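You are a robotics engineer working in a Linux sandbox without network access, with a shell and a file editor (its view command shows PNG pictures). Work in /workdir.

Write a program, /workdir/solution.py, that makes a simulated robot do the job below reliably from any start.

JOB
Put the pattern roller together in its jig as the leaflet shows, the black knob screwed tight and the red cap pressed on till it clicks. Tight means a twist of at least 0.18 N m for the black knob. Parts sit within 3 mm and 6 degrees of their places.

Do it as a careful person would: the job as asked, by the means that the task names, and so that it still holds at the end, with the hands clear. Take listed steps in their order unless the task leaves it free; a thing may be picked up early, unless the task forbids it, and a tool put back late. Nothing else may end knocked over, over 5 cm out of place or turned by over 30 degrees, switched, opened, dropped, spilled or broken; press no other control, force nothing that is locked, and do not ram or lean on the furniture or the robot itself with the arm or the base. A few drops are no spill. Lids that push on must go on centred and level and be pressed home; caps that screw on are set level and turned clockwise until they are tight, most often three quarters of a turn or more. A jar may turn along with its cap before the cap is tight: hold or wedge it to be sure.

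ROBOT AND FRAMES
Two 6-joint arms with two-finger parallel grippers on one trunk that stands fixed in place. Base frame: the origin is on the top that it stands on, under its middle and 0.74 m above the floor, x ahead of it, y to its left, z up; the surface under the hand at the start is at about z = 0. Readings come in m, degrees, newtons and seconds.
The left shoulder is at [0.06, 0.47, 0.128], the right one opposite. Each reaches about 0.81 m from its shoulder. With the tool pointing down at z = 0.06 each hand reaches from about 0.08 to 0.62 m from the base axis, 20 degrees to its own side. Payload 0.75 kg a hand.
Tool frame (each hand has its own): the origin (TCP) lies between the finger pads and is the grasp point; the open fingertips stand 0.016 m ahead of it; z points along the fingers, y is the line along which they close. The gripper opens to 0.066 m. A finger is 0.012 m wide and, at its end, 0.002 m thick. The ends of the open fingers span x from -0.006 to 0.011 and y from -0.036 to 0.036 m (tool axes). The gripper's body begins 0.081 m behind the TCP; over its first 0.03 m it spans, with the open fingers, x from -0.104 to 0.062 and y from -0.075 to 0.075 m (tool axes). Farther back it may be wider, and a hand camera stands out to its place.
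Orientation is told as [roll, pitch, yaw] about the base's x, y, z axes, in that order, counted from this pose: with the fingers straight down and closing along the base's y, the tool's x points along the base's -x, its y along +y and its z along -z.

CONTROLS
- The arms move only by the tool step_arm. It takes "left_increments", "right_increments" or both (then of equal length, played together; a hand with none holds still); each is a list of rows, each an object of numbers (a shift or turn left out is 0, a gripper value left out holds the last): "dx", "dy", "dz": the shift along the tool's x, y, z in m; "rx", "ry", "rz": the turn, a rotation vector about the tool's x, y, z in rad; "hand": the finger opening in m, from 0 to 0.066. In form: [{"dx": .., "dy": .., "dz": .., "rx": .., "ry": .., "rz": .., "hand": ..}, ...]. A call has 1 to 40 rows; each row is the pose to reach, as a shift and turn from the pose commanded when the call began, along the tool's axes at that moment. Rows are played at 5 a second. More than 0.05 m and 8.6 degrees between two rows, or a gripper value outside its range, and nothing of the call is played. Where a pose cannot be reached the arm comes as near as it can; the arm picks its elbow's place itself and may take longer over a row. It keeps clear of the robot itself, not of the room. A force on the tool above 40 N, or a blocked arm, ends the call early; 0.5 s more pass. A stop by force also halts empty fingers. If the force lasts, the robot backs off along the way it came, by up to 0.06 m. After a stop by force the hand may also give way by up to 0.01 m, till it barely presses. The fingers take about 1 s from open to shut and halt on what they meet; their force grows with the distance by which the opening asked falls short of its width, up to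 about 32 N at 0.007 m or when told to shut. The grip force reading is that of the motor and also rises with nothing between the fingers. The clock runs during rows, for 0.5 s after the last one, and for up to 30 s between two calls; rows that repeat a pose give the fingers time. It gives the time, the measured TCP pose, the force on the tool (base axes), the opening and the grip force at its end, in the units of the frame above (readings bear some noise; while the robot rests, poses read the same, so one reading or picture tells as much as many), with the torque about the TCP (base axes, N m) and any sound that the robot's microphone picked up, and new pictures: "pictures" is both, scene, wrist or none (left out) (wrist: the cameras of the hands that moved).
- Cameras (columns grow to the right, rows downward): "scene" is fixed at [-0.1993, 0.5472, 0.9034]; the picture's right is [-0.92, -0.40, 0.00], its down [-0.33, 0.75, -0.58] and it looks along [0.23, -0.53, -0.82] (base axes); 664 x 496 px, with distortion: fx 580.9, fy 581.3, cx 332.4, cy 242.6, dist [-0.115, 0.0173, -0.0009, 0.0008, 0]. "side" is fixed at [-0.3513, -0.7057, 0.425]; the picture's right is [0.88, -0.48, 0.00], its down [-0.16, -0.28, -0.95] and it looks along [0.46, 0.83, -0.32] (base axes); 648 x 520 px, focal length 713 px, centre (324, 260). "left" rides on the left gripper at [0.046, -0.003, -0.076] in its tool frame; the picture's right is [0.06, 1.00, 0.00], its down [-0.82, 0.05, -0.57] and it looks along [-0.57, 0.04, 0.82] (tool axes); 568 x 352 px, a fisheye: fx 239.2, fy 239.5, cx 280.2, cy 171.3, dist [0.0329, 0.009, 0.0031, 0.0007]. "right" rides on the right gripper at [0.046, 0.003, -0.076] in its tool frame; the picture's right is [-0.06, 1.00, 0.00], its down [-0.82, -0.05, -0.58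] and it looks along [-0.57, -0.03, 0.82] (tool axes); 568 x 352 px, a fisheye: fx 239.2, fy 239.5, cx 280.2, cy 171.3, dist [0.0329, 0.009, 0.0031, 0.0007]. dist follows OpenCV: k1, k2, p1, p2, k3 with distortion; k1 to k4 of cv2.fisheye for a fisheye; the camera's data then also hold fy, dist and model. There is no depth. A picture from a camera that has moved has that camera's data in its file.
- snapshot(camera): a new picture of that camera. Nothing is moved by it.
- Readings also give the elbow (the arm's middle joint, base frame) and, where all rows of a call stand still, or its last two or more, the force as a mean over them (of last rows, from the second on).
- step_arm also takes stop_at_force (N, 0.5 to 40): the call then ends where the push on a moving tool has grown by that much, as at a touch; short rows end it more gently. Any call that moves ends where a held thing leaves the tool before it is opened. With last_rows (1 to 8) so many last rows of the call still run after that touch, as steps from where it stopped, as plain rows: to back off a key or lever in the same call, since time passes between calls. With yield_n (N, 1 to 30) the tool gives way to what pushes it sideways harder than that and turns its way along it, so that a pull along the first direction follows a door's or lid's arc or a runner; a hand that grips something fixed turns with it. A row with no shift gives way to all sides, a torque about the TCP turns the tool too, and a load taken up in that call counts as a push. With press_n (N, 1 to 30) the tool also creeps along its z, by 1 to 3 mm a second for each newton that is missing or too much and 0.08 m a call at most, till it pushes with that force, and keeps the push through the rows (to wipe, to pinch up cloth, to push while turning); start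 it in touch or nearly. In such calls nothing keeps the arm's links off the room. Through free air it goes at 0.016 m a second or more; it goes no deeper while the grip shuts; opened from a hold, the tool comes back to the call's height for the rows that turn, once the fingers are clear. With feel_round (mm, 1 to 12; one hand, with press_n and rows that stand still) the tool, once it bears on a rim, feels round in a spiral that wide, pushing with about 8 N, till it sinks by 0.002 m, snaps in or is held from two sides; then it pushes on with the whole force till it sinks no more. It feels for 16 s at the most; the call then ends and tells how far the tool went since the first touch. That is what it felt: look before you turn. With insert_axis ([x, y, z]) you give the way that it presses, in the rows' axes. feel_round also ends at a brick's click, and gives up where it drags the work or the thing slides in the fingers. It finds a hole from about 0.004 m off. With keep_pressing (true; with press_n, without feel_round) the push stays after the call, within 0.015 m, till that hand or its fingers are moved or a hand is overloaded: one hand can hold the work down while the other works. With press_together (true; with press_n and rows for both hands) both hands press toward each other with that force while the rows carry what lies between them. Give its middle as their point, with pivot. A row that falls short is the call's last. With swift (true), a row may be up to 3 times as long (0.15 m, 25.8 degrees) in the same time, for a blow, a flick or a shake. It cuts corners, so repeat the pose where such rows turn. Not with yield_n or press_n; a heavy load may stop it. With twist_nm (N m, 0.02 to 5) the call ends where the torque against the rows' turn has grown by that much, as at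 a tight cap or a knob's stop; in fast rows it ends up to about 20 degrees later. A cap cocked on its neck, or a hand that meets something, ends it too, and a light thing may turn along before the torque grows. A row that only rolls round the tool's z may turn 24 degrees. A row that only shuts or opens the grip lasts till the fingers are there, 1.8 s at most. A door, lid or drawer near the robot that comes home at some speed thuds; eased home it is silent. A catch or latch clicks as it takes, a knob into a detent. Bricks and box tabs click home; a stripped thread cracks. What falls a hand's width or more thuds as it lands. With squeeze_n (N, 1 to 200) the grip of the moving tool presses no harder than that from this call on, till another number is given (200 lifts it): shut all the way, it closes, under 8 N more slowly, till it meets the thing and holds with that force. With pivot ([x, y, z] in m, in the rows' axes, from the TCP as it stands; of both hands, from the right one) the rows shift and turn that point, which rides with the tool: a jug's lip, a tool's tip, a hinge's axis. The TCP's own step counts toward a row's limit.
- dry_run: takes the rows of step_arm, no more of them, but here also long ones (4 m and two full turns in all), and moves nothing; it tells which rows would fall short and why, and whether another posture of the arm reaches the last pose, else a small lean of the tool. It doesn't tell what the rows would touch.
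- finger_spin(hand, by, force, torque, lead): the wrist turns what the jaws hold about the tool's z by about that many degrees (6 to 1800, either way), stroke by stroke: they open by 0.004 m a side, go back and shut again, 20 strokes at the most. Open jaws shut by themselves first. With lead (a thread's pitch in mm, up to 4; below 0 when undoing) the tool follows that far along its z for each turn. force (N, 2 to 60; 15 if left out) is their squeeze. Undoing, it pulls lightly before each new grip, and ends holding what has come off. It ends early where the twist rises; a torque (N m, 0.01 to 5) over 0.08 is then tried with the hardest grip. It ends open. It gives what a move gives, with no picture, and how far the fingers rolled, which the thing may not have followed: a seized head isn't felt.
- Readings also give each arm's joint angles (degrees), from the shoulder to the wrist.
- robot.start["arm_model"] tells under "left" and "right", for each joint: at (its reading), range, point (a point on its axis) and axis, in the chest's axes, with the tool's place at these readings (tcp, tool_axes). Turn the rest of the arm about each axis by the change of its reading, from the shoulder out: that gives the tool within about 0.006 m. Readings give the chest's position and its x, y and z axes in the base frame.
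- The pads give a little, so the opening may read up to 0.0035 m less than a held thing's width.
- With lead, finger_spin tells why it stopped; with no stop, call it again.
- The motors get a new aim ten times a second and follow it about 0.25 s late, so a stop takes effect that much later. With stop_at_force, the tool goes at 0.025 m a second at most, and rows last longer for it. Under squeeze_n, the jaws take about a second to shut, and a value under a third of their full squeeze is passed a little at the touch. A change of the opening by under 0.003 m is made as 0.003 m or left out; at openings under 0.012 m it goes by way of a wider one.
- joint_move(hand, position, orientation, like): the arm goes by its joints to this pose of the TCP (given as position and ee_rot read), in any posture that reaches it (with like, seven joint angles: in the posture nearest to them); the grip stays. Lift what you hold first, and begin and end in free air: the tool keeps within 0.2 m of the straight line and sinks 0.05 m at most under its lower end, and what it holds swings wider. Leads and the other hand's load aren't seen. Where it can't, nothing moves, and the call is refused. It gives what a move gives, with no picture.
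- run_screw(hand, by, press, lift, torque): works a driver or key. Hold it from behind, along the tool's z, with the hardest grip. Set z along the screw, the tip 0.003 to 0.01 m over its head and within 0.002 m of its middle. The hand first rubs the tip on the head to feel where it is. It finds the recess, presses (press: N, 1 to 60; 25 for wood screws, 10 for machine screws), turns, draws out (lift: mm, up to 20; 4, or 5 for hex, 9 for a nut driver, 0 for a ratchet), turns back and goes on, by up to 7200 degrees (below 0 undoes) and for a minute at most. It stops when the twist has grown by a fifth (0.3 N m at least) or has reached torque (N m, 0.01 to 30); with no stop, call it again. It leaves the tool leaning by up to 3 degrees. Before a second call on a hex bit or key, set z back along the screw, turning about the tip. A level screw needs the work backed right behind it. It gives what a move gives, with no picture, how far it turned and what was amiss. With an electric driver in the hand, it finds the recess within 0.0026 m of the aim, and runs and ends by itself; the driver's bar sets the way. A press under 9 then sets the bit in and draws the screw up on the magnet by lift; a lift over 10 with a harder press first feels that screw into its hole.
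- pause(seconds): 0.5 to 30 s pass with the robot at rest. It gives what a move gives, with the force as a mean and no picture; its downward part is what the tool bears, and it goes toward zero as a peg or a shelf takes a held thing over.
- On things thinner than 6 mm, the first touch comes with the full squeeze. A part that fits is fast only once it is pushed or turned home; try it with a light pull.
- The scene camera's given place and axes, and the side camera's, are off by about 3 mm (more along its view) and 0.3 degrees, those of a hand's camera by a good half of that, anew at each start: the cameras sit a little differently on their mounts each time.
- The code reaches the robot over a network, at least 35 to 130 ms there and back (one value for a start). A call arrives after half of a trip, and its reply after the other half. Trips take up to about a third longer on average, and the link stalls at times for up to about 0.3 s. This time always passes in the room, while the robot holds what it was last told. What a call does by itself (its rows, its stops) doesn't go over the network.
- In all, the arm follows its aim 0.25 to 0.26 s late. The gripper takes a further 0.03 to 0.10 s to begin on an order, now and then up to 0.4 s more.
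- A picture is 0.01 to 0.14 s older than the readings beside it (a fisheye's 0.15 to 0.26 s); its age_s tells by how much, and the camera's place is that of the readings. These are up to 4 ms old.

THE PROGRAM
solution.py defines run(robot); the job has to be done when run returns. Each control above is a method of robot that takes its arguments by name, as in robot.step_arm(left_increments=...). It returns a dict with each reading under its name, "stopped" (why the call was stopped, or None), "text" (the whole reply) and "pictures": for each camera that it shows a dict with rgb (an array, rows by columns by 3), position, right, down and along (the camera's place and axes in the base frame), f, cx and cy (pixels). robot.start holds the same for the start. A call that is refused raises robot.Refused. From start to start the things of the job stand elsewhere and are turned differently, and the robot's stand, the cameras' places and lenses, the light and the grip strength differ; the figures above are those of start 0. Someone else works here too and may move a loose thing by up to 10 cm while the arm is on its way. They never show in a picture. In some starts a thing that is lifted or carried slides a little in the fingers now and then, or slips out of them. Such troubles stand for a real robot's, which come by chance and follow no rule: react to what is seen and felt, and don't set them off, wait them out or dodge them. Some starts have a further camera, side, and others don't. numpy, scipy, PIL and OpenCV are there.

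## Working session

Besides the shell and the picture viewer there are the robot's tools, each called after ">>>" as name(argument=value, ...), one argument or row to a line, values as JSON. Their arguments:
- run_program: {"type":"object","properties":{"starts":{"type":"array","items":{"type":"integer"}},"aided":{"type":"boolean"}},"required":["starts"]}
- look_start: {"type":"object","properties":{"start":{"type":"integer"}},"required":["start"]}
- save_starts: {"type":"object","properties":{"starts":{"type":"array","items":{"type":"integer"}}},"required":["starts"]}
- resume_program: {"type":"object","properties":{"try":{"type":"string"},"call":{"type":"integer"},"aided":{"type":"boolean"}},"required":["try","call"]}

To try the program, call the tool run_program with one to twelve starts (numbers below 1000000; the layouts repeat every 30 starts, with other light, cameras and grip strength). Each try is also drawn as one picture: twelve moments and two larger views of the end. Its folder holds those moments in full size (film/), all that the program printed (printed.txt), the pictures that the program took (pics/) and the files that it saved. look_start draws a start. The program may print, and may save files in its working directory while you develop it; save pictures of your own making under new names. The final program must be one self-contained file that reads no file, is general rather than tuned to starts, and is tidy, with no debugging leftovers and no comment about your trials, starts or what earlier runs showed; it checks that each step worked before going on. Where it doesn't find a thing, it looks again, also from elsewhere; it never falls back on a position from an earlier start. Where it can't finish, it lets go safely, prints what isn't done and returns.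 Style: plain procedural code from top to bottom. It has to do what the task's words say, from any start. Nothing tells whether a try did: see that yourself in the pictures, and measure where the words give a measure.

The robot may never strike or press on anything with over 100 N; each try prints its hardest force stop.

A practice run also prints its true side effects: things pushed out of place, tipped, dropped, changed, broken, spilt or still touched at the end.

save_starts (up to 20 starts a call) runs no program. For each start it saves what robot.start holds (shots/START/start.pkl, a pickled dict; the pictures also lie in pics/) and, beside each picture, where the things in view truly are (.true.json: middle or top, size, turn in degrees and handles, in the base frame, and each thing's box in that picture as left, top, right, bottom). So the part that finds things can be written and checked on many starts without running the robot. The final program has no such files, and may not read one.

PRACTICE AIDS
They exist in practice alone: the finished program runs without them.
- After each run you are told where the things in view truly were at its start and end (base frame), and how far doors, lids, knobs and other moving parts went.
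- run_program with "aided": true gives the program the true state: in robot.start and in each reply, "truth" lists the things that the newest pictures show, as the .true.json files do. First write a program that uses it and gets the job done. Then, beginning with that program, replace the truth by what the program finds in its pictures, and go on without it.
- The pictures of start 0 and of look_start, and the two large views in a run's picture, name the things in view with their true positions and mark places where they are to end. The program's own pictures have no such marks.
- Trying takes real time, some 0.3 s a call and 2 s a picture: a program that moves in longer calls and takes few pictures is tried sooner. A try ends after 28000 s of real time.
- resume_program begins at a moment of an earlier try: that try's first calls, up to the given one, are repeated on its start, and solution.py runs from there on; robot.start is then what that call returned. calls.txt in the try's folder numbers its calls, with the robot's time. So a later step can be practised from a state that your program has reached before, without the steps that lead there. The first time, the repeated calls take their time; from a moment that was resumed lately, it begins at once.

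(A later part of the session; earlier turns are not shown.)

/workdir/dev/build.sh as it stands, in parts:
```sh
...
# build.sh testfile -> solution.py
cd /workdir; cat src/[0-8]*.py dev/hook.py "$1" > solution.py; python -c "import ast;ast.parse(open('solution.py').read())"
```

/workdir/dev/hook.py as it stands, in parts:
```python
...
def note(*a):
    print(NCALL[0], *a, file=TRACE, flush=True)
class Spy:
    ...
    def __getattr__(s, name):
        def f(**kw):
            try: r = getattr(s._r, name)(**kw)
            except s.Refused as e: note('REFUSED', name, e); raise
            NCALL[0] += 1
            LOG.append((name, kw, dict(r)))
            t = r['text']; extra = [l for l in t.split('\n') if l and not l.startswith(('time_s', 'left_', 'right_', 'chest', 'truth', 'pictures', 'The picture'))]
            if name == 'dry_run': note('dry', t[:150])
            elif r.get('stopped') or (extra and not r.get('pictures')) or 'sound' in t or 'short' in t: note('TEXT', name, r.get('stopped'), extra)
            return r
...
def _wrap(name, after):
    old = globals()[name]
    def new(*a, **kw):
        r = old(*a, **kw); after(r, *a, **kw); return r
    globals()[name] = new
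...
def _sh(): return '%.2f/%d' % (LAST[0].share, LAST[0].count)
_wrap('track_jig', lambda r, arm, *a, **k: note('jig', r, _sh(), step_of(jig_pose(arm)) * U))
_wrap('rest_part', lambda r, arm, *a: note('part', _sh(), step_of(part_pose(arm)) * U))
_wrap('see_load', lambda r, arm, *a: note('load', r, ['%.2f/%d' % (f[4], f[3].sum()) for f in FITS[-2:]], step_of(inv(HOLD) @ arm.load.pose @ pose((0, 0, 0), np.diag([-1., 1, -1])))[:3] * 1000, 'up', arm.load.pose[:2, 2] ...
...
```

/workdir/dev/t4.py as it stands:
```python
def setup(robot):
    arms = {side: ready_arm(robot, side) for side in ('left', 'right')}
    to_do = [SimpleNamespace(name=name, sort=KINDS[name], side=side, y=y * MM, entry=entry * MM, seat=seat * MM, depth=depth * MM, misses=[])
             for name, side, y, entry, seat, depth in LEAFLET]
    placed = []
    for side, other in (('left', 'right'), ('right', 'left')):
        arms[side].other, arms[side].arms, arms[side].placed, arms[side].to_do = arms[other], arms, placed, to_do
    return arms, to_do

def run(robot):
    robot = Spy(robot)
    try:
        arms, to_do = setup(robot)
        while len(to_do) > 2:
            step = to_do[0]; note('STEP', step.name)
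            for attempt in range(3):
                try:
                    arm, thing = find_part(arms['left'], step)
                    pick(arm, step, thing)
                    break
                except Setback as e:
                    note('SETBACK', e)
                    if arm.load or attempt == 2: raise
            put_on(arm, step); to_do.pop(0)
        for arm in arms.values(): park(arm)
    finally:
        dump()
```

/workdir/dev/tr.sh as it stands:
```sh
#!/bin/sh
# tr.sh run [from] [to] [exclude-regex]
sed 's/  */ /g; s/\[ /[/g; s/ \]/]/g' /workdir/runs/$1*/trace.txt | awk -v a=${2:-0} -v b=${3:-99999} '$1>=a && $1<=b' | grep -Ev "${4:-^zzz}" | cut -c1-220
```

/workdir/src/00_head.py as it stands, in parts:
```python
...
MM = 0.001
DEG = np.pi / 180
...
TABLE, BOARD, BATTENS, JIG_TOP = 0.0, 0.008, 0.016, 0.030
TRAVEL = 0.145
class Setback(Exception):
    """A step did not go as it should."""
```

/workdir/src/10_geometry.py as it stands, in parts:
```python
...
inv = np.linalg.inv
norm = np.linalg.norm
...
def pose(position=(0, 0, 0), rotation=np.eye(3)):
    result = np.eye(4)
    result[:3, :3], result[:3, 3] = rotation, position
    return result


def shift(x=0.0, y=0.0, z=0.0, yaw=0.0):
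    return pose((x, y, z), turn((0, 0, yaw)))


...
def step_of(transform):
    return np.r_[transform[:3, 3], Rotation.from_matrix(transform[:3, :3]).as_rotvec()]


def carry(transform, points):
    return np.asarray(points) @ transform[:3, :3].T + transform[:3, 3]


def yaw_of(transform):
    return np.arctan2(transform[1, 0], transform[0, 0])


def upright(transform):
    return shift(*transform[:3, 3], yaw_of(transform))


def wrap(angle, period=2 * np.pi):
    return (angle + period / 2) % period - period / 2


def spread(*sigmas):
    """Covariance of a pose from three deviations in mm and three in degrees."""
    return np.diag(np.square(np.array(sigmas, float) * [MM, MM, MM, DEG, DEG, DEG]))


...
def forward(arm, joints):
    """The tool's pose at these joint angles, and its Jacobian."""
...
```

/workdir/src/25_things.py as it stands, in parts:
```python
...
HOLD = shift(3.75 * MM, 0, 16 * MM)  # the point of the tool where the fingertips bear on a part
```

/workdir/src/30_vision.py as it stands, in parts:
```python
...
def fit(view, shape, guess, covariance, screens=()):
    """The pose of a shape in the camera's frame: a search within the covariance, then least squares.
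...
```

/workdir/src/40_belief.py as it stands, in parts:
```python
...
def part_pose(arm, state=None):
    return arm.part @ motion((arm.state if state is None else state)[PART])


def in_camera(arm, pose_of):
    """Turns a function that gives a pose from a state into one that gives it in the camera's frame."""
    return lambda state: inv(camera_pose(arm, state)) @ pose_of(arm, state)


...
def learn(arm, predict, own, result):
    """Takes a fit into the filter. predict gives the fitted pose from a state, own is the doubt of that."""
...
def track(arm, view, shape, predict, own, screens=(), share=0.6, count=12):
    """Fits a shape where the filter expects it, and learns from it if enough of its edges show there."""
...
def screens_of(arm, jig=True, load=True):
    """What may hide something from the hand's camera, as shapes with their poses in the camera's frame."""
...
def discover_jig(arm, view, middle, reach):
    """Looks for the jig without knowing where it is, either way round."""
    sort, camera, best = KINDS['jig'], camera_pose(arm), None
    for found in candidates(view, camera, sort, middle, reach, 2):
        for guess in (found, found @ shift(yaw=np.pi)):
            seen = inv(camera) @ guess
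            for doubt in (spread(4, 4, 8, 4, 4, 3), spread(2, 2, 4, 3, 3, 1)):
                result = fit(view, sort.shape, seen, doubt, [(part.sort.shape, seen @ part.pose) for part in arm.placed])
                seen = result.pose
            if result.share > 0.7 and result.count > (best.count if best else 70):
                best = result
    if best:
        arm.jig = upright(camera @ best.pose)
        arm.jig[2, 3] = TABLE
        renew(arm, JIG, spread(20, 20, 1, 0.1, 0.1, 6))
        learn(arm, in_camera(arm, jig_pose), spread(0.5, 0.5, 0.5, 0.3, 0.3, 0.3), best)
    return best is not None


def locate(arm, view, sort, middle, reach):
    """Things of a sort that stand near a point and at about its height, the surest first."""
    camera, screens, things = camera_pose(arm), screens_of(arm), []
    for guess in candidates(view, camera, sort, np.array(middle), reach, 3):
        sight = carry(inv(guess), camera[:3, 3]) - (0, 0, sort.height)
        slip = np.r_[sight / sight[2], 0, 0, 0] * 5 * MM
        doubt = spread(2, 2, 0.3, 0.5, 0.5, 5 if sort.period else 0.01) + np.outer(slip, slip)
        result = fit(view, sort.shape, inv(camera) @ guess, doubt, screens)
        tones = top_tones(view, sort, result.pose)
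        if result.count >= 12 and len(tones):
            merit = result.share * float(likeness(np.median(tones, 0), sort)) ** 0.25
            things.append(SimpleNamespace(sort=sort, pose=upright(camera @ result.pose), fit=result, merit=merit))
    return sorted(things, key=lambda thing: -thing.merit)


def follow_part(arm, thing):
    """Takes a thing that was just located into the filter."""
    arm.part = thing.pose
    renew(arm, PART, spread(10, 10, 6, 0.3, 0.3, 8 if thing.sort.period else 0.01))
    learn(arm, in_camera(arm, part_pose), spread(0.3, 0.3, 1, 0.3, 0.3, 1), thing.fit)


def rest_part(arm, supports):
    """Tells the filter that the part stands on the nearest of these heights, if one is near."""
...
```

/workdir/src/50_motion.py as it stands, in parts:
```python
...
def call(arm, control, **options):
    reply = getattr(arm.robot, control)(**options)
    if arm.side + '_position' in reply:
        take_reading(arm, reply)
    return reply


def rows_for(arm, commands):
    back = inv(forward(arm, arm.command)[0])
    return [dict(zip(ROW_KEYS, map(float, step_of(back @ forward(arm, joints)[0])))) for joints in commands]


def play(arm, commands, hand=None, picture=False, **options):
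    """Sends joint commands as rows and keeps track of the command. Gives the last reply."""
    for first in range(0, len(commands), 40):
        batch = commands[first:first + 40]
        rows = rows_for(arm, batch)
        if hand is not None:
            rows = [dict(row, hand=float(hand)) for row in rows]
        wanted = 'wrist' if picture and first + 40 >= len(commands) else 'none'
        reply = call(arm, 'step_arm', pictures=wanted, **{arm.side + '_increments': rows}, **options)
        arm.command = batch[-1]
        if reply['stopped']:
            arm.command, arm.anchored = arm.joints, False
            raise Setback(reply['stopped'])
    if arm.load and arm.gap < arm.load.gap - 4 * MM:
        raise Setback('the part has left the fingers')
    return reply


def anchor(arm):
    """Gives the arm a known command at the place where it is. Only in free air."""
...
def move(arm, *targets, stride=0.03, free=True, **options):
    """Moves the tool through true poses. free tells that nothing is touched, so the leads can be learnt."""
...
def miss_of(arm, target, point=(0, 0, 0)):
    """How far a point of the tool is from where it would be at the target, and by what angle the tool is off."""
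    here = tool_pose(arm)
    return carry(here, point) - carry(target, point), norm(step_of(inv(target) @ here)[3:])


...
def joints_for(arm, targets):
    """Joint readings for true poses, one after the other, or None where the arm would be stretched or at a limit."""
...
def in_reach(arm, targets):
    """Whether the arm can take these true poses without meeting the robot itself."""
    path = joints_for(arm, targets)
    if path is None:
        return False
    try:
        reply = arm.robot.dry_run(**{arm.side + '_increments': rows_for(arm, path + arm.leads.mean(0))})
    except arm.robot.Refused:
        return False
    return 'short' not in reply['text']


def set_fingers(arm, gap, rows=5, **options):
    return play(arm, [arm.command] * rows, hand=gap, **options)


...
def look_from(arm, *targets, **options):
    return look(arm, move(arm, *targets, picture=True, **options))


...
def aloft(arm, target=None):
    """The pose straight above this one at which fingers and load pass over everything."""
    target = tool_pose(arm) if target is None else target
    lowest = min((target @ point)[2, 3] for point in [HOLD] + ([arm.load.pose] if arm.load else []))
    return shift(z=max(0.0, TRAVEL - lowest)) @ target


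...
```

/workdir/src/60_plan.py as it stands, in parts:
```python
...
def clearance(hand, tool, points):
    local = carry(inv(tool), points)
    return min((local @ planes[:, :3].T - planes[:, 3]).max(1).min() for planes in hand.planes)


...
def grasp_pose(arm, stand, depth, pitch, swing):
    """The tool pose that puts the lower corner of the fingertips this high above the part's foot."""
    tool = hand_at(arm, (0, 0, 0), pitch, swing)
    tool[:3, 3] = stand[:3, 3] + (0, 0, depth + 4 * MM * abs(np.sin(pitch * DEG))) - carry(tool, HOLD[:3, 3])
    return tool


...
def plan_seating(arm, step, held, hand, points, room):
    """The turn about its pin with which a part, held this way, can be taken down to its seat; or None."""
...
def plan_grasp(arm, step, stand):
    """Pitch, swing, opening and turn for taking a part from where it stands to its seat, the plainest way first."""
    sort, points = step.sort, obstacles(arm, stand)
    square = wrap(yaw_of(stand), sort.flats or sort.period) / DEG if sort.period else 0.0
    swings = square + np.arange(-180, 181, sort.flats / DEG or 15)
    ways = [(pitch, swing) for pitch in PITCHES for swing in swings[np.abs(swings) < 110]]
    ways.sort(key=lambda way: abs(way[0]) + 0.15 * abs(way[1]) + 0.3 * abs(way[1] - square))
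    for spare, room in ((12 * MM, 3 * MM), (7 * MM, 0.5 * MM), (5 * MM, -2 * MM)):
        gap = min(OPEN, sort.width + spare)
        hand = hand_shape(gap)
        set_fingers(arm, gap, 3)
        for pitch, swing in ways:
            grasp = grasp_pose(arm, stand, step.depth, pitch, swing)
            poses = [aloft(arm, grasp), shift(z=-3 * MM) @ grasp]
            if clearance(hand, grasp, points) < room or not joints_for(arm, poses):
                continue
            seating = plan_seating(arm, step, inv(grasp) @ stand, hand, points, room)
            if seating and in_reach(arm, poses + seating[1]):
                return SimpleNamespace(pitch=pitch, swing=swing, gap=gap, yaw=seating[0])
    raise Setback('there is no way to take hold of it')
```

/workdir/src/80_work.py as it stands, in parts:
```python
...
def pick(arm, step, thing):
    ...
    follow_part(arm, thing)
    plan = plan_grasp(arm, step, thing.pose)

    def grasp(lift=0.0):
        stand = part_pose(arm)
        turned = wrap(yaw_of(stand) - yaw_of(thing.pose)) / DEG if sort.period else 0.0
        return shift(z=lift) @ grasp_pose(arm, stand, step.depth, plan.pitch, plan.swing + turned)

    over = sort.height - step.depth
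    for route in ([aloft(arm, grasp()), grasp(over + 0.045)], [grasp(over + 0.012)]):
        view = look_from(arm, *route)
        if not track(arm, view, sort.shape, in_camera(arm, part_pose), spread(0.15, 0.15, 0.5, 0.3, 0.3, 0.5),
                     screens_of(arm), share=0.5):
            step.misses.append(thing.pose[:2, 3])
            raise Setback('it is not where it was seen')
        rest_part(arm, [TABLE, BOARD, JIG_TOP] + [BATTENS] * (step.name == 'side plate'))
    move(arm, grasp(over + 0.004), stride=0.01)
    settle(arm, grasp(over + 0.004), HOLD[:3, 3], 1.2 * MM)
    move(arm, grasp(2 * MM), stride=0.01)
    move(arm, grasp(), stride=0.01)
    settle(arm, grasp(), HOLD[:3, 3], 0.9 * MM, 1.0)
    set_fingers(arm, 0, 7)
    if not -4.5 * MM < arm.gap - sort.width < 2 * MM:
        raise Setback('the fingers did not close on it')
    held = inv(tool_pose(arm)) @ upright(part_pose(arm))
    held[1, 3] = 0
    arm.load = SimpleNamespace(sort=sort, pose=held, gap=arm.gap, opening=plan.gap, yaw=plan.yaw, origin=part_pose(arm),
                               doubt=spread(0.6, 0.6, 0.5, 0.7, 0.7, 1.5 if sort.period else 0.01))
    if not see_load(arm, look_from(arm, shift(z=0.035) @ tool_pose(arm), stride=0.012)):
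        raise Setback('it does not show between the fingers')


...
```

```bash
cd /workdir; dev/tr.sh 012 0 999 | cut -c1-190
```

```text
2 STEP collar
3 TEXT step_arm None ["right joints allow a turn about the tool's z of: [210.0, -130.0]"]
3 mv r F [200. -320. 220.] miss [-0.9 0.2 -0.1] 0.1 F [1.3, 3.8, 1.5] 
4 mv l F [140. 140. 230.] miss [0.7 0.5 -2.8] 0.8 F [-1.7, 5.2, -3.2] 
5 mv l F [143.9 94.6 189.9] miss [-1. 0.4 -0.2] 0.4 F [-1.6, 6.5, -1.8] 
5 jig True 0.83/295 [129.3 36.8 -0.2 -0. 0. 0.]
6 mv l F [123.9 94.6 199.9] miss [0.3 -0.6 -1.9] 0.2 F [0.0, -6.6, 1.4] 
6 jig True 0.92/328 [131.1 38.1 -0.4 -0. 0. 0.1]
7 mv l F [123.9 84.6 164.9] miss [1.1 0.5 1.4] 0.3 F [0.0, 5.8, -2.6] 
7 jig True 0.91/341 [129.4 38.2 -0.5 -0.1 0. 0.2]
8 mv l F [110. 260. 180.] miss [-0.4 -1.2 0.7] 0.8 F [0.2, -3.5, 0.0] 
8 survey [('red ring', [46, 221, 7], 0.94), ('collar', [132, 362, 18], 0.94), ('collar', [81, 369, 7], 0.85), ('teal ring', [149, 300, 14], 0.78), ('blue ring', [143, 215, 10], 0.89), ('oran
9 TEXT step_arm None ["left joints allow a turn about the tool's z of: [160.0, -180.0]"]
10 dry left hand would fall short: row 2 (row 2: the arm would meet the robot's body; short by 0.016 m and 0.0 degrees; another posture of the arm reaches th
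11 dry left hand would fall short: row 2 (row 2: the arm would meet the robot's body; short by 0.033 m and 0.0 degrees; another posture of the arm reaches th
12 dry every row is in reach
12 plan {'pitch': 0.0, 'swing': 15.0, 'gap': 0.036, 'yaw': -0.266}
13 mv l F [132.7 358.5 87.] miss [-0.1 -0.3 1.8] 0.3 F [-0.5, -0.5, 2.1] 
13 part 0.85/94 [133.1 357.1 16.8 0.1 0. 0.]
14 mv l F [132.7 358.5 54.] miss [-1.7 0.4 0.] 0.3 F [-0.6, 0.8, 2.5] 
14 part 0.71/78 [132.3 356.9 15.2 0.1 0. 0.]
15 TEXT step_arm None ["left hand out of reach, approached as far as the arm can: row 2 (row 2: the arm would meet the robot's body; short by 0.008 m and 0.0 degrees)", "left joints allow a 
15 mv l F [133.3 353.3 43.2] miss [-3.4 6.6 9.2] 0.2 F [-0.1, 0.0, 2.7] 
16 TEXT step_arm None ["left joints allow a turn about the tool's z of: [0.0, 0.0]"]
16 mv l F [133.3 353.3 43.2] miss [-3.2 6.5 8.6] 0.2 F [0.4, 0.3, 2.5] 
17 TEXT step_arm None ["left joints allow a turn about the tool's z of: [0.0, 0.0]"]
17 mv l F [133.3 353.3 43.2] miss [-3.2 6.6 8.5] 0.2 F [0.9, 1.0, 2.0] 
18 TEXT step_arm None ["left joints allow a turn about the tool's z of: [0.0, 0.0]"]
18 mv l F [133.3 353.3 43.2] miss [-3.1 5.9 7.8] 0.2 F [0.5, -0.2, 2.3] 
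19 TEXT step_arm None ["left joints allow a turn about the tool's z of: [0.0, 0.0]"]
19 mv l F [133.3 353.3 43.2] miss [-3.2 6. 7.7] 0.2 F [-0.8, 0.0, 1.9] 
20 TEXT step_arm None ["left joints allow a turn about the tool's z of: [0.0, 0.0]"]
20 mv l F [133.3 353.3 43.2] miss [-2.7 5.1 6.2] 0.2 F [0.2, 0.0, 1.5] 
21 TEXT step_arm None ["left joints allow a turn about the tool's z of: [0.0, 0.0]"]
21 mv l F [133.3 353.3 43.2] miss [-2.8 5.2 6.2] 0.2 F [0.2, 1.0, 1.0] 
22 TEXT step_arm None ["left joints allow a turn about the tool's z of: [0.0, 0.0]"]
22 mv l F [133.3 353.3 43.2] miss [-1.9 4.3 5.6] 0.2 F [1.2, 0.6, 1.5] 
23 TEXT step_arm None ["left joints allow a turn about the tool's z of: [10.0, -10.0]"]
23 mv l F [133.3 353.3 43.2] miss [-1.4 1.4 5.3] 0.2 F [-0.7, 2.7, -1.1] 
24 TEXT step_arm None ["left hand out of reach, approached as far as the arm can: row 2 (row 2: the arm would meet the robot's body; short by 0.006 m and 0.0 degrees)", "left joints allow a 
24 mv l F [133.3 353.3 35.5] miss [-2.7 2.9 12.7] 0.3 F [2.1, 0.9, 0.7] 
25 TEXT step_arm None ["left hand out of reach, approached as far as the arm can: row 2 (row 2: the arm would meet the robot's body; short by 0.004 m and 0.0 degrees)", "left joints allow a 
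25 mv l F [133.3 353.3 33.5] miss [-6. 5.8 17.4] 0.6 F [2.8, -2.0, -1.8] 
26 TEXT step_arm None ["left hand out of reach, approached as far as the arm can: row 1 (row 1: the arm would meet the robot's body; short by 0.008 m and 1.0 degrees)", "left joints allow a 
26 mv l F [133.3 353.3 33.5] miss [-6.2 5.9 17.5] 0.6 F [2.4, -1.2, 0.2] 
27 TEXT step_arm None ["left hand out of reach, approached as far as the arm can: row 1 (row 1: the arm would meet the robot's body; short by 0.008 m and 1.0 degrees)", "left joints allow a 
27 mv l F [133.3 353.3 33.5] miss [-6.2 6. 17.5] 0.6 F [1.5, -1.7, -1.3] 
28 TEXT step_arm None ["left hand out of reach, approached as far as the arm can: row 1 (row 1: the arm would meet the robot's body; short by 0.008 m and 1.0 degrees)", "left joints allow a 
28 mv l F [133.3 353.3 33.5] miss [-6.2 6. 17.5] 0.6 F [2.7, -1.3, 0.0] 
29 TEXT step_arm None ["left hand out of reach, approached as far as the arm can: row 1 (row 1: the arm would meet the robot's body; short by 0.006 m and 1.0 degrees)", "left joints allow a 
29 mv l F [133.3 353.3 33.5] miss [-6.4 6.6 17.8] 0.6 F [3.1, -2.2, -1.4] 
30 TEXT step_arm None ["left hand out of reach, approached as far as the arm can: row 1 (row 1: the arm would meet the robot's body; short by 0.007 m and 1.0 degrees)", "left joints allow a 
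30 mv l F [133.3 353.3 33.5] miss [-6.5 6.7 17.8] 0.6 F [1.5, -2.4, -0.7] 
31 TEXT step_arm None ["left hand out of reach, approached as far as the arm can: row 1 (row 1: the arm would meet the robot's body; short by 0.008 m and 1.0 degrees)", "left joints allow a 
31 mv l F [133.3 353.3 33.5] miss [-6.5 6.7 17.8] 0.6 F [1.5, -2.6, -1.2] 
32 TEXT step_arm None ["left hand out of reach, approached as far as the arm can: row 1 (row 1: the arm would meet the robot's body; short by 0.008 m and 1.0 degrees)", "left joints allow a 
32 mv l F [133.3 353.3 33.5] miss [-6.5 6.7 17.8] 0.6 F [1.9, -2.2, 0.0] 
33 TEXT step_arm None ["left hand out of reach, approached as far as the arm can: row 1 (row 1: the arm would meet the robot's body; short by 0.008 m and 1.0 degrees)", "left joints allow a 
33 mv l F [133.3 353.3 33.5] miss [-6.5 6.7 17.8] 0.6 F [1.1, -1.3, -0.3] 
34 TEXT step_arm None ["left joints allow a turn about the tool's z of: [10.0, 0.0]"]
34 SETBACK the fingers did not close on it
35 mv l F [110. 260. 180.] miss [-2.2 -13.3 8.1] 3.7 F [-0.9, 3.5, -2.1] 
35 survey [('red ring', [48, 219, 10], 0.94), ('collar', [82, 365, 7], 0.96), ('collar', [132, 358, 19], 0.95), ('teal ring', [150, 296, 14], 0.81), ('blue ring', [144, 211, 11], 0.85), ('or
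36 TEXT step_arm None ["left joints allow a turn about the tool's z of: [160.0, -180.0]"]
37 dry every row is in reach
37 plan {'pitch': 0.0, 'swing': 0.0, 'gap': 0.036, 'yaw': -0.005}
38 mv l F [132.4 353.6 88.3] miss [-2.4 -0.9 13.2] 1.5 F [0.1, -1.6, 1.8] 
38 part 0.91/100 [132.5 356.9 17.1 0.1 -0. -0.]
39 TEXT step_arm None ["left hand out of reach, approached as far as the arm can: row 4 (row 4: the arm would meet the robot's body; short by 0.011 m and 0.0 degrees)", "left joints allow a 
39 mv l F [132.4 353.6 55.3] miss [-7.8 4.7 22.3] 1.9 F [1.4, 1.2, 2.3] 
39 part 0.80/88 [132.1 356. 15.8 0.2 0.1 -0.]
40 TEXT step_arm None ["left hand out of reach, approached as far as the arm can: row 2 (row 2: the arm would meet the robot's body; short by 0.004 m and 1.0 degrees)", "left joints allow a 
40 mv l F [132.1 352.3 43.8] miss [-12.4 10.4 40.2] 2.5 F [0.3, -6.0, -3.9] 
41 TEXT step_arm None ["left hand out of reach, approached as far as the arm can: row 2 (row 2: the arm would meet the robot's body; short by 0.01 m and 1.0 degrees)", "left joints allow a t
41 mv l F [132.1 352.3 43.8] miss [-17.8 13.8 58.3] 3.4 F [0.0, -4.4, -5.0] 
42 TEXT step_arm None ["left hand out of reach, approached as far as the arm can: row 4 (row 4: the arm would meet the robot's body; short by 0.011 m and 1.0 degrees)", "left joints allow a 
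42 mv l F [132.1 352.3 43.8] miss [-19.1 18.4 68.4] 5.1 F [-1.2, -1.5, 2.5] 
43 TEXT step_arm None ["left joints allow a turn about the tool's z of: [20.0, -60.0]"]
43 mv l F [132.1 352.3 43.8] miss [-21.2 20.5 68.6] 3.9 F [-0.3, 0.5, 2.1] 
44 TEXT step_arm None ["left hand out of reach, approached as far as the arm can: row 5 (row 5: the arm would meet the robot's body; short by 0.003 m and 0.0 degrees)", "left joints allow a 
44 mv l F [132.1 352.3 43.8] miss [-22. 23.1 69.1] 5.4 F [-1.1, -0.6, 1.8] 
45 TEXT step_arm None ["left joints allow a turn about the tool's z of: [30.0, -50.0]"]
45 mv l F [132.1 352.3 43.8] miss [-23. 26. 68.6] 5.0 F [-0.9, -0.2, 1.4] 
46 TEXT step_arm None ["left hand out of reach, approached as far as the arm can: row 5 (row 5: the arm would meet the robot's body; short by 0.003 m and 0.0 degrees)", "left joints allow a 
46 mv l F [132.1 352.3 43.8] miss [-22.7 29.7 69.] 6.3 F [-1.5, -3.1, 1.7] 
47 TEXT step_arm None ["left joints allow a turn about the tool's z of: [50.0, 0.0]"]
47 mv l F [132.1 352.3 43.8] miss [-25. 33.4 67.9] 6.5 F [-0.2, -2.1, 1.9] 
48 TEXT step_arm None ["left joints allow a turn about the tool's z of: [50.0, 0.0]"]
48 mv l F [132.1 352.3 43.8] miss [-26.1 36.4 68.1] 7.2 F [-0.2, -2.8, 1.8] 
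48 REFUSED step_arm row 1 steps farther than a row can; nothing moved
```

```bash
cd /workdir; python - <<'E'
def sub(f,a,b):
    s=open(f).read(); assert s.count(a)==1,(f,a,s.count(a)); open(f,'w').write(s.replace(a,b))
f='src/50_motion.py'
sub(f,'''    reply = getattr(arm.robot, control)(**options)
    if arm.side''','''    try:
        reply = getattr(arm.robot, control)(**options)
    except arm.robot.Refused as refusal:
        raise Setback(str(refusal))
    if arm.side''')
sub(f,'''    for first in range(0, len(commands), 40):
''','''    commands = in_short_rows(arm, commands)
    for first in range(0, len(commands), 40):
''')
sub(f,'''def play(arm''','''def in_short_rows(arm, commands):
    rows, last = [], arm.command
    for command in commands:
        step = step_of(inv(forward(arm, last)[0]) @ forward(arm, command)[0])
        count = int(max(norm(step[:3]) / 0.042, norm(step[3:]) / (7.5 * DEG))) + 1
        rows += list(np.linspace(last, command, count + 1)[1:])
        last = command
    return rows


def play(arm''')
sub(f,'''        if reply['stopped']:
            arm.command, arm.anchored = arm.joints, False
            raise Setback(reply['stopped'])''','''        if reply['stopped'] or 'out of reach' in reply['text']:
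            arm.command, arm.anchored = arm.joints, False
            raise Setback(reply['stopped'] or 'the arm fell short')''')
sub(f,'''    if path is None:
        return False
    try:
        reply = arm.robot.dry_run(**{arm.side + '_increments': rows_for(arm, path + arm.leads.mean(0))})
    except arm.robot.Refused:
        return False
    return 'short' not in reply['text']
''','''    if path is None:
        return False
    return 'short' not in call(arm, 'dry_run', **{arm.side + '_increments': rows_for(arm, path + arm.leads.mean(0))})['text']
''')
f='src/60_plan.py'
sub(f,'''            poses = [aloft(arm, grasp), shift(z=-3 * MM) @ grasp]
            if clearance(hand, grasp, points) < room or not joints_for(arm, poses):
                continue
            seating = plan_seating(arm, step, inv(grasp) @ stand, hand, points, room)
            if seating and in_reach(arm, poses + seating[1]):
''','''            if clearance(hand, grasp, points) < room or not joints_for(arm, [aloft(arm, grasp), grasp]):
                continue
            seating = plan_seating(arm, step, inv(grasp) @ stand, hand, points, room)
            descent = [shift(*inward, z) @ grasp for z in np.arange(TRAVEL - grasp[2, 3] + 0.02, -0.01, -0.008)]
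            if seating and in_reach(arm, descent + descent[:1] + seating[1]):
''')
sub(f,'''    for spare, room in''','''    inward = arm.points[0, :2] - stand[:2, 3]
    inward *= (5 + 2 * step.setbacks) * MM / norm(inward)
    for spare, room in''')
sub(f,"set_fingers(arm, gap, 3)","set_fingers(arm, gap, 2)")
f='src/40_belief.py'
sub(f,'''def locate(arm''','''def range_doubt(sort, seen):
    """The doubt of a fit along the line of sight, where half a pixel in size makes millimetres."""
    sight = inv(seen)[:3, 3] - (0, 0, sort.height)
    error = np.r_[sight, 0, 0, 0] * norm(sight) / (200 * sort.width)
    return np.outer(error, error)


def locate(arm''')
sub(f,'''        sight = carry(inv(guess), camera[:3, 3]) - (0, 0, sort.height)
        slip = np.r_[sight / sight[2], 0, 0, 0] * 5 * MM
        doubt = spread(2, 2, 0.3, 0.5, 0.5, 5 if sort.period else 0.01) + np.outer(slip, slip)
        result = fit(view, sort.shape, inv(camera) @ guess, doubt, screens)
''','''        seen = inv(camera) @ guess
        result = fit(view, sort.shape, seen, spread(2, 2, 2, 0.5, 0.5, 5 if sort.period else 0.01), screens)
''')
sub(f,'''    learn(arm, in_camera(arm, part_pose), spread(0.3, 0.3, 1, 0.3, 0.3, 1), thing.fit)
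''','''    own = spread(0.3, 0.3, 0.3, 0.3, 0.3, 1) + 4 * range_doubt(thing.sort, thing.fit.pose)
    learn(arm, in_camera(arm, part_pose), own, thing.fit)


def track_part(arm, view, sort):
    predict = in_camera(arm, part_pose)
    own = spread(0.15, 0.15, 0.15, 0.3, 0.3, 0.5) + range_doubt(sort, predict(arm.state))
    return track(arm, view, sort.shape, predict, own, screens_of(arm), share=0.5)
''')
f='src/80_work.py'
a=open(f).read(); i=a.index("    follow_part(arm, thing)"); j=a.index("    move(arm, grasp(over + 0.004), stride=0.01)")
a=a[:i]+'''    over = sort.height - step.depth

    def grasp(lift=0.0):
        stand = part_pose(arm)
        turned = wrap(yaw_of(stand) - plan.found) / DEG if sort.period else 0.0
        return shift(z=lift) @ grasp_pose(arm, stand, step.depth, plan.pitch, plan.swing + turned)

    follow_part(arm, thing)
    for lift in (0.045, 0.014):
        plan = plan_grasp(arm, step, upright(part_pose(arm)))
        far = norm(miss_of(arm, grasp(), HOLD[:3, 3])[0][:2]) > 0.012
        if not track_part(arm, look_from(arm, *[aloft(arm, grasp())] * int(far), grasp(over + lift)), sort):
            step.misses.append(thing.pose[:2, 3])
            raise Setback('it is not where it was seen')
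    rest_part(arm, [TABLE, BOARD, JIG_TOP] + [BATTENS] * (step.name == 'side plate'))
'''+a[j:]
open(f,'w').write(a)
sub('src/60_plan.py',"gap=gap, yaw=seating[0])","gap=gap, yaw=seating[0], found=yaw_of(stand))")
sub('dev/t4.py',"misses=[])","misses=[], setbacks=0)")
sub('dev/t4.py',"if arm.load or attempt == 2: raise","step.setbacks += 1\n                    if arm.load or attempt == 2: raise\n                    if not arm.anchored: move(arm, aloft(arm)); anchor(arm)")
sub('dev/hook.py',"'The picture'))]","'The picture')) and 'joints allow' not in l]")
sub('dev/hook.py',"_wrap('rest_part', lambda r, arm, *a: note('part', _sh(),","_wrap('track_part', lambda r, arm, *a: note('part', r, _sh(),")
E
dev/build.sh dev/t4.py
```

```text
(no output)
```

>>> run_program(
  starts=[0],
)

```text
start 0: the program crashed; ended at 504 s after 1696 calls; force stops 0; side effects: none; picture: runs/013_start0/film.png
truly, at the start (base frame, m): blue wave ring middle [0.139, 0.207, 0.015], turned -95.0 degrees; orange diamond ring middle [0.051, 0.3, 0.015], turned -83.0 degrees; teal bubble ring middle [0.146, 0.292, 0.015], turned -71.0 degrees; red zigzag ring middle [0.044, 0.215, 0.015], turned -59.0 degrees; brass collar middle [0.079, 0.359, 0.012], turned 85.0 degrees; brass collar middle [0.129, 0.355, 0.012], turned 85.0 degrees; square core middle [0.145, -0.128, 0.036], turned -92.0 degrees; ink roller middle [0.143, -0.193, 0.044], turned -92.0 degrees; wooden grip middle [0.141, -0.258, 0.044], turned -92.0 degrees; side plate middle [0.019, -0.189, 0.019], turned -92.0 degrees; black knob middle [0.082, -0.231, 0.017], turned 88.0 degrees; red axle cap middle [0.084, -0.151, 0.016], turned 88.0 degrees; pattern roller leaflet middle [0.406, 0.001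, 0.133], turned -92.0 degrees; roller frame middle [0.125, 0.03, 0.072], turned -90.0 degrees; roller jig middle [0.125, 0.03, 0.015], turned -90.0 degrees; teal t-shirt middle [0.509, 0.553, 0.03], its own corners (two of the hem, then the upper outer ends) [[0.543, 0.542, 0.002], [0.534, 0.484, 0.002], [0.553, 0.521, 0.023], [0.474, 0.553, 0.002]], the middle of its top edge [0.476, 0.49, 0.003], 21% lying open
truly, at the end (base frame, m): blue wave ring middle [0.125, 0.086, 0.045], turned -90.0 degrees; orange diamond ring middle [0.125, 0.086, 0.059], turned -90.0 degrees; teal bubble ring middle [0.125, 0.086, 0.073], turned -90.0 degrees; red zigzag ring middle [0.125, 0.086, 0.087], turned -90.0 degrees; brass collar middle [0.079, 0.359, 0.012], turned 85.0 degrees; square core middle [0.125, 0.086, 0.066], turned -90.0 degrees; ink roller middle [0.144, -0.193, 0.044], turned -92.0 degrees; wooden grip middle [0.141, -0.258, 0.044], turned -92.0 degrees; side plate middle [0.02, -0.189, 0.019], turned -92.0 degrees; black knob middle [0.082, -0.231, 0.017], turned 88.0 degrees; red axle cap middle [0.085, -0.151, 0.016], turned 88.0 degrees; ring board middle [0.094, 0.274, 0.004], turned -95.0 degrees; large blue pan middle [0.197, -0.432, 0.008], turned -88.0 degrees; large pink pan middle [0.27, -0.432, 0.008], turned -84.0 degrees; roller frame middle [0.125, 0.03, 0.072], turned -90.0 degrees; large red pan middle [0.197, -0.492, 0.008], turned -94.0 degrees
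Traceback (most recent call last):
  File "solution.py", line 1165, in run
    pick(arm, step, thing)
    ~~~~^^^^^^^^^^^^^^^^^^
  File "solution.py", line 995, in pick
    plan = plan_grasp(arm, step, upright(part_pose(arm)))
  File "solution.py", line 1127, in new
    r = old(*a, **kw); after(r, *a, **kw); return r
  File "solution.py", line 925, in plan_grasp
    raise Setback('there is no way to take hold of it')
<run_path>.Setback: there is no way to take hold of it
```

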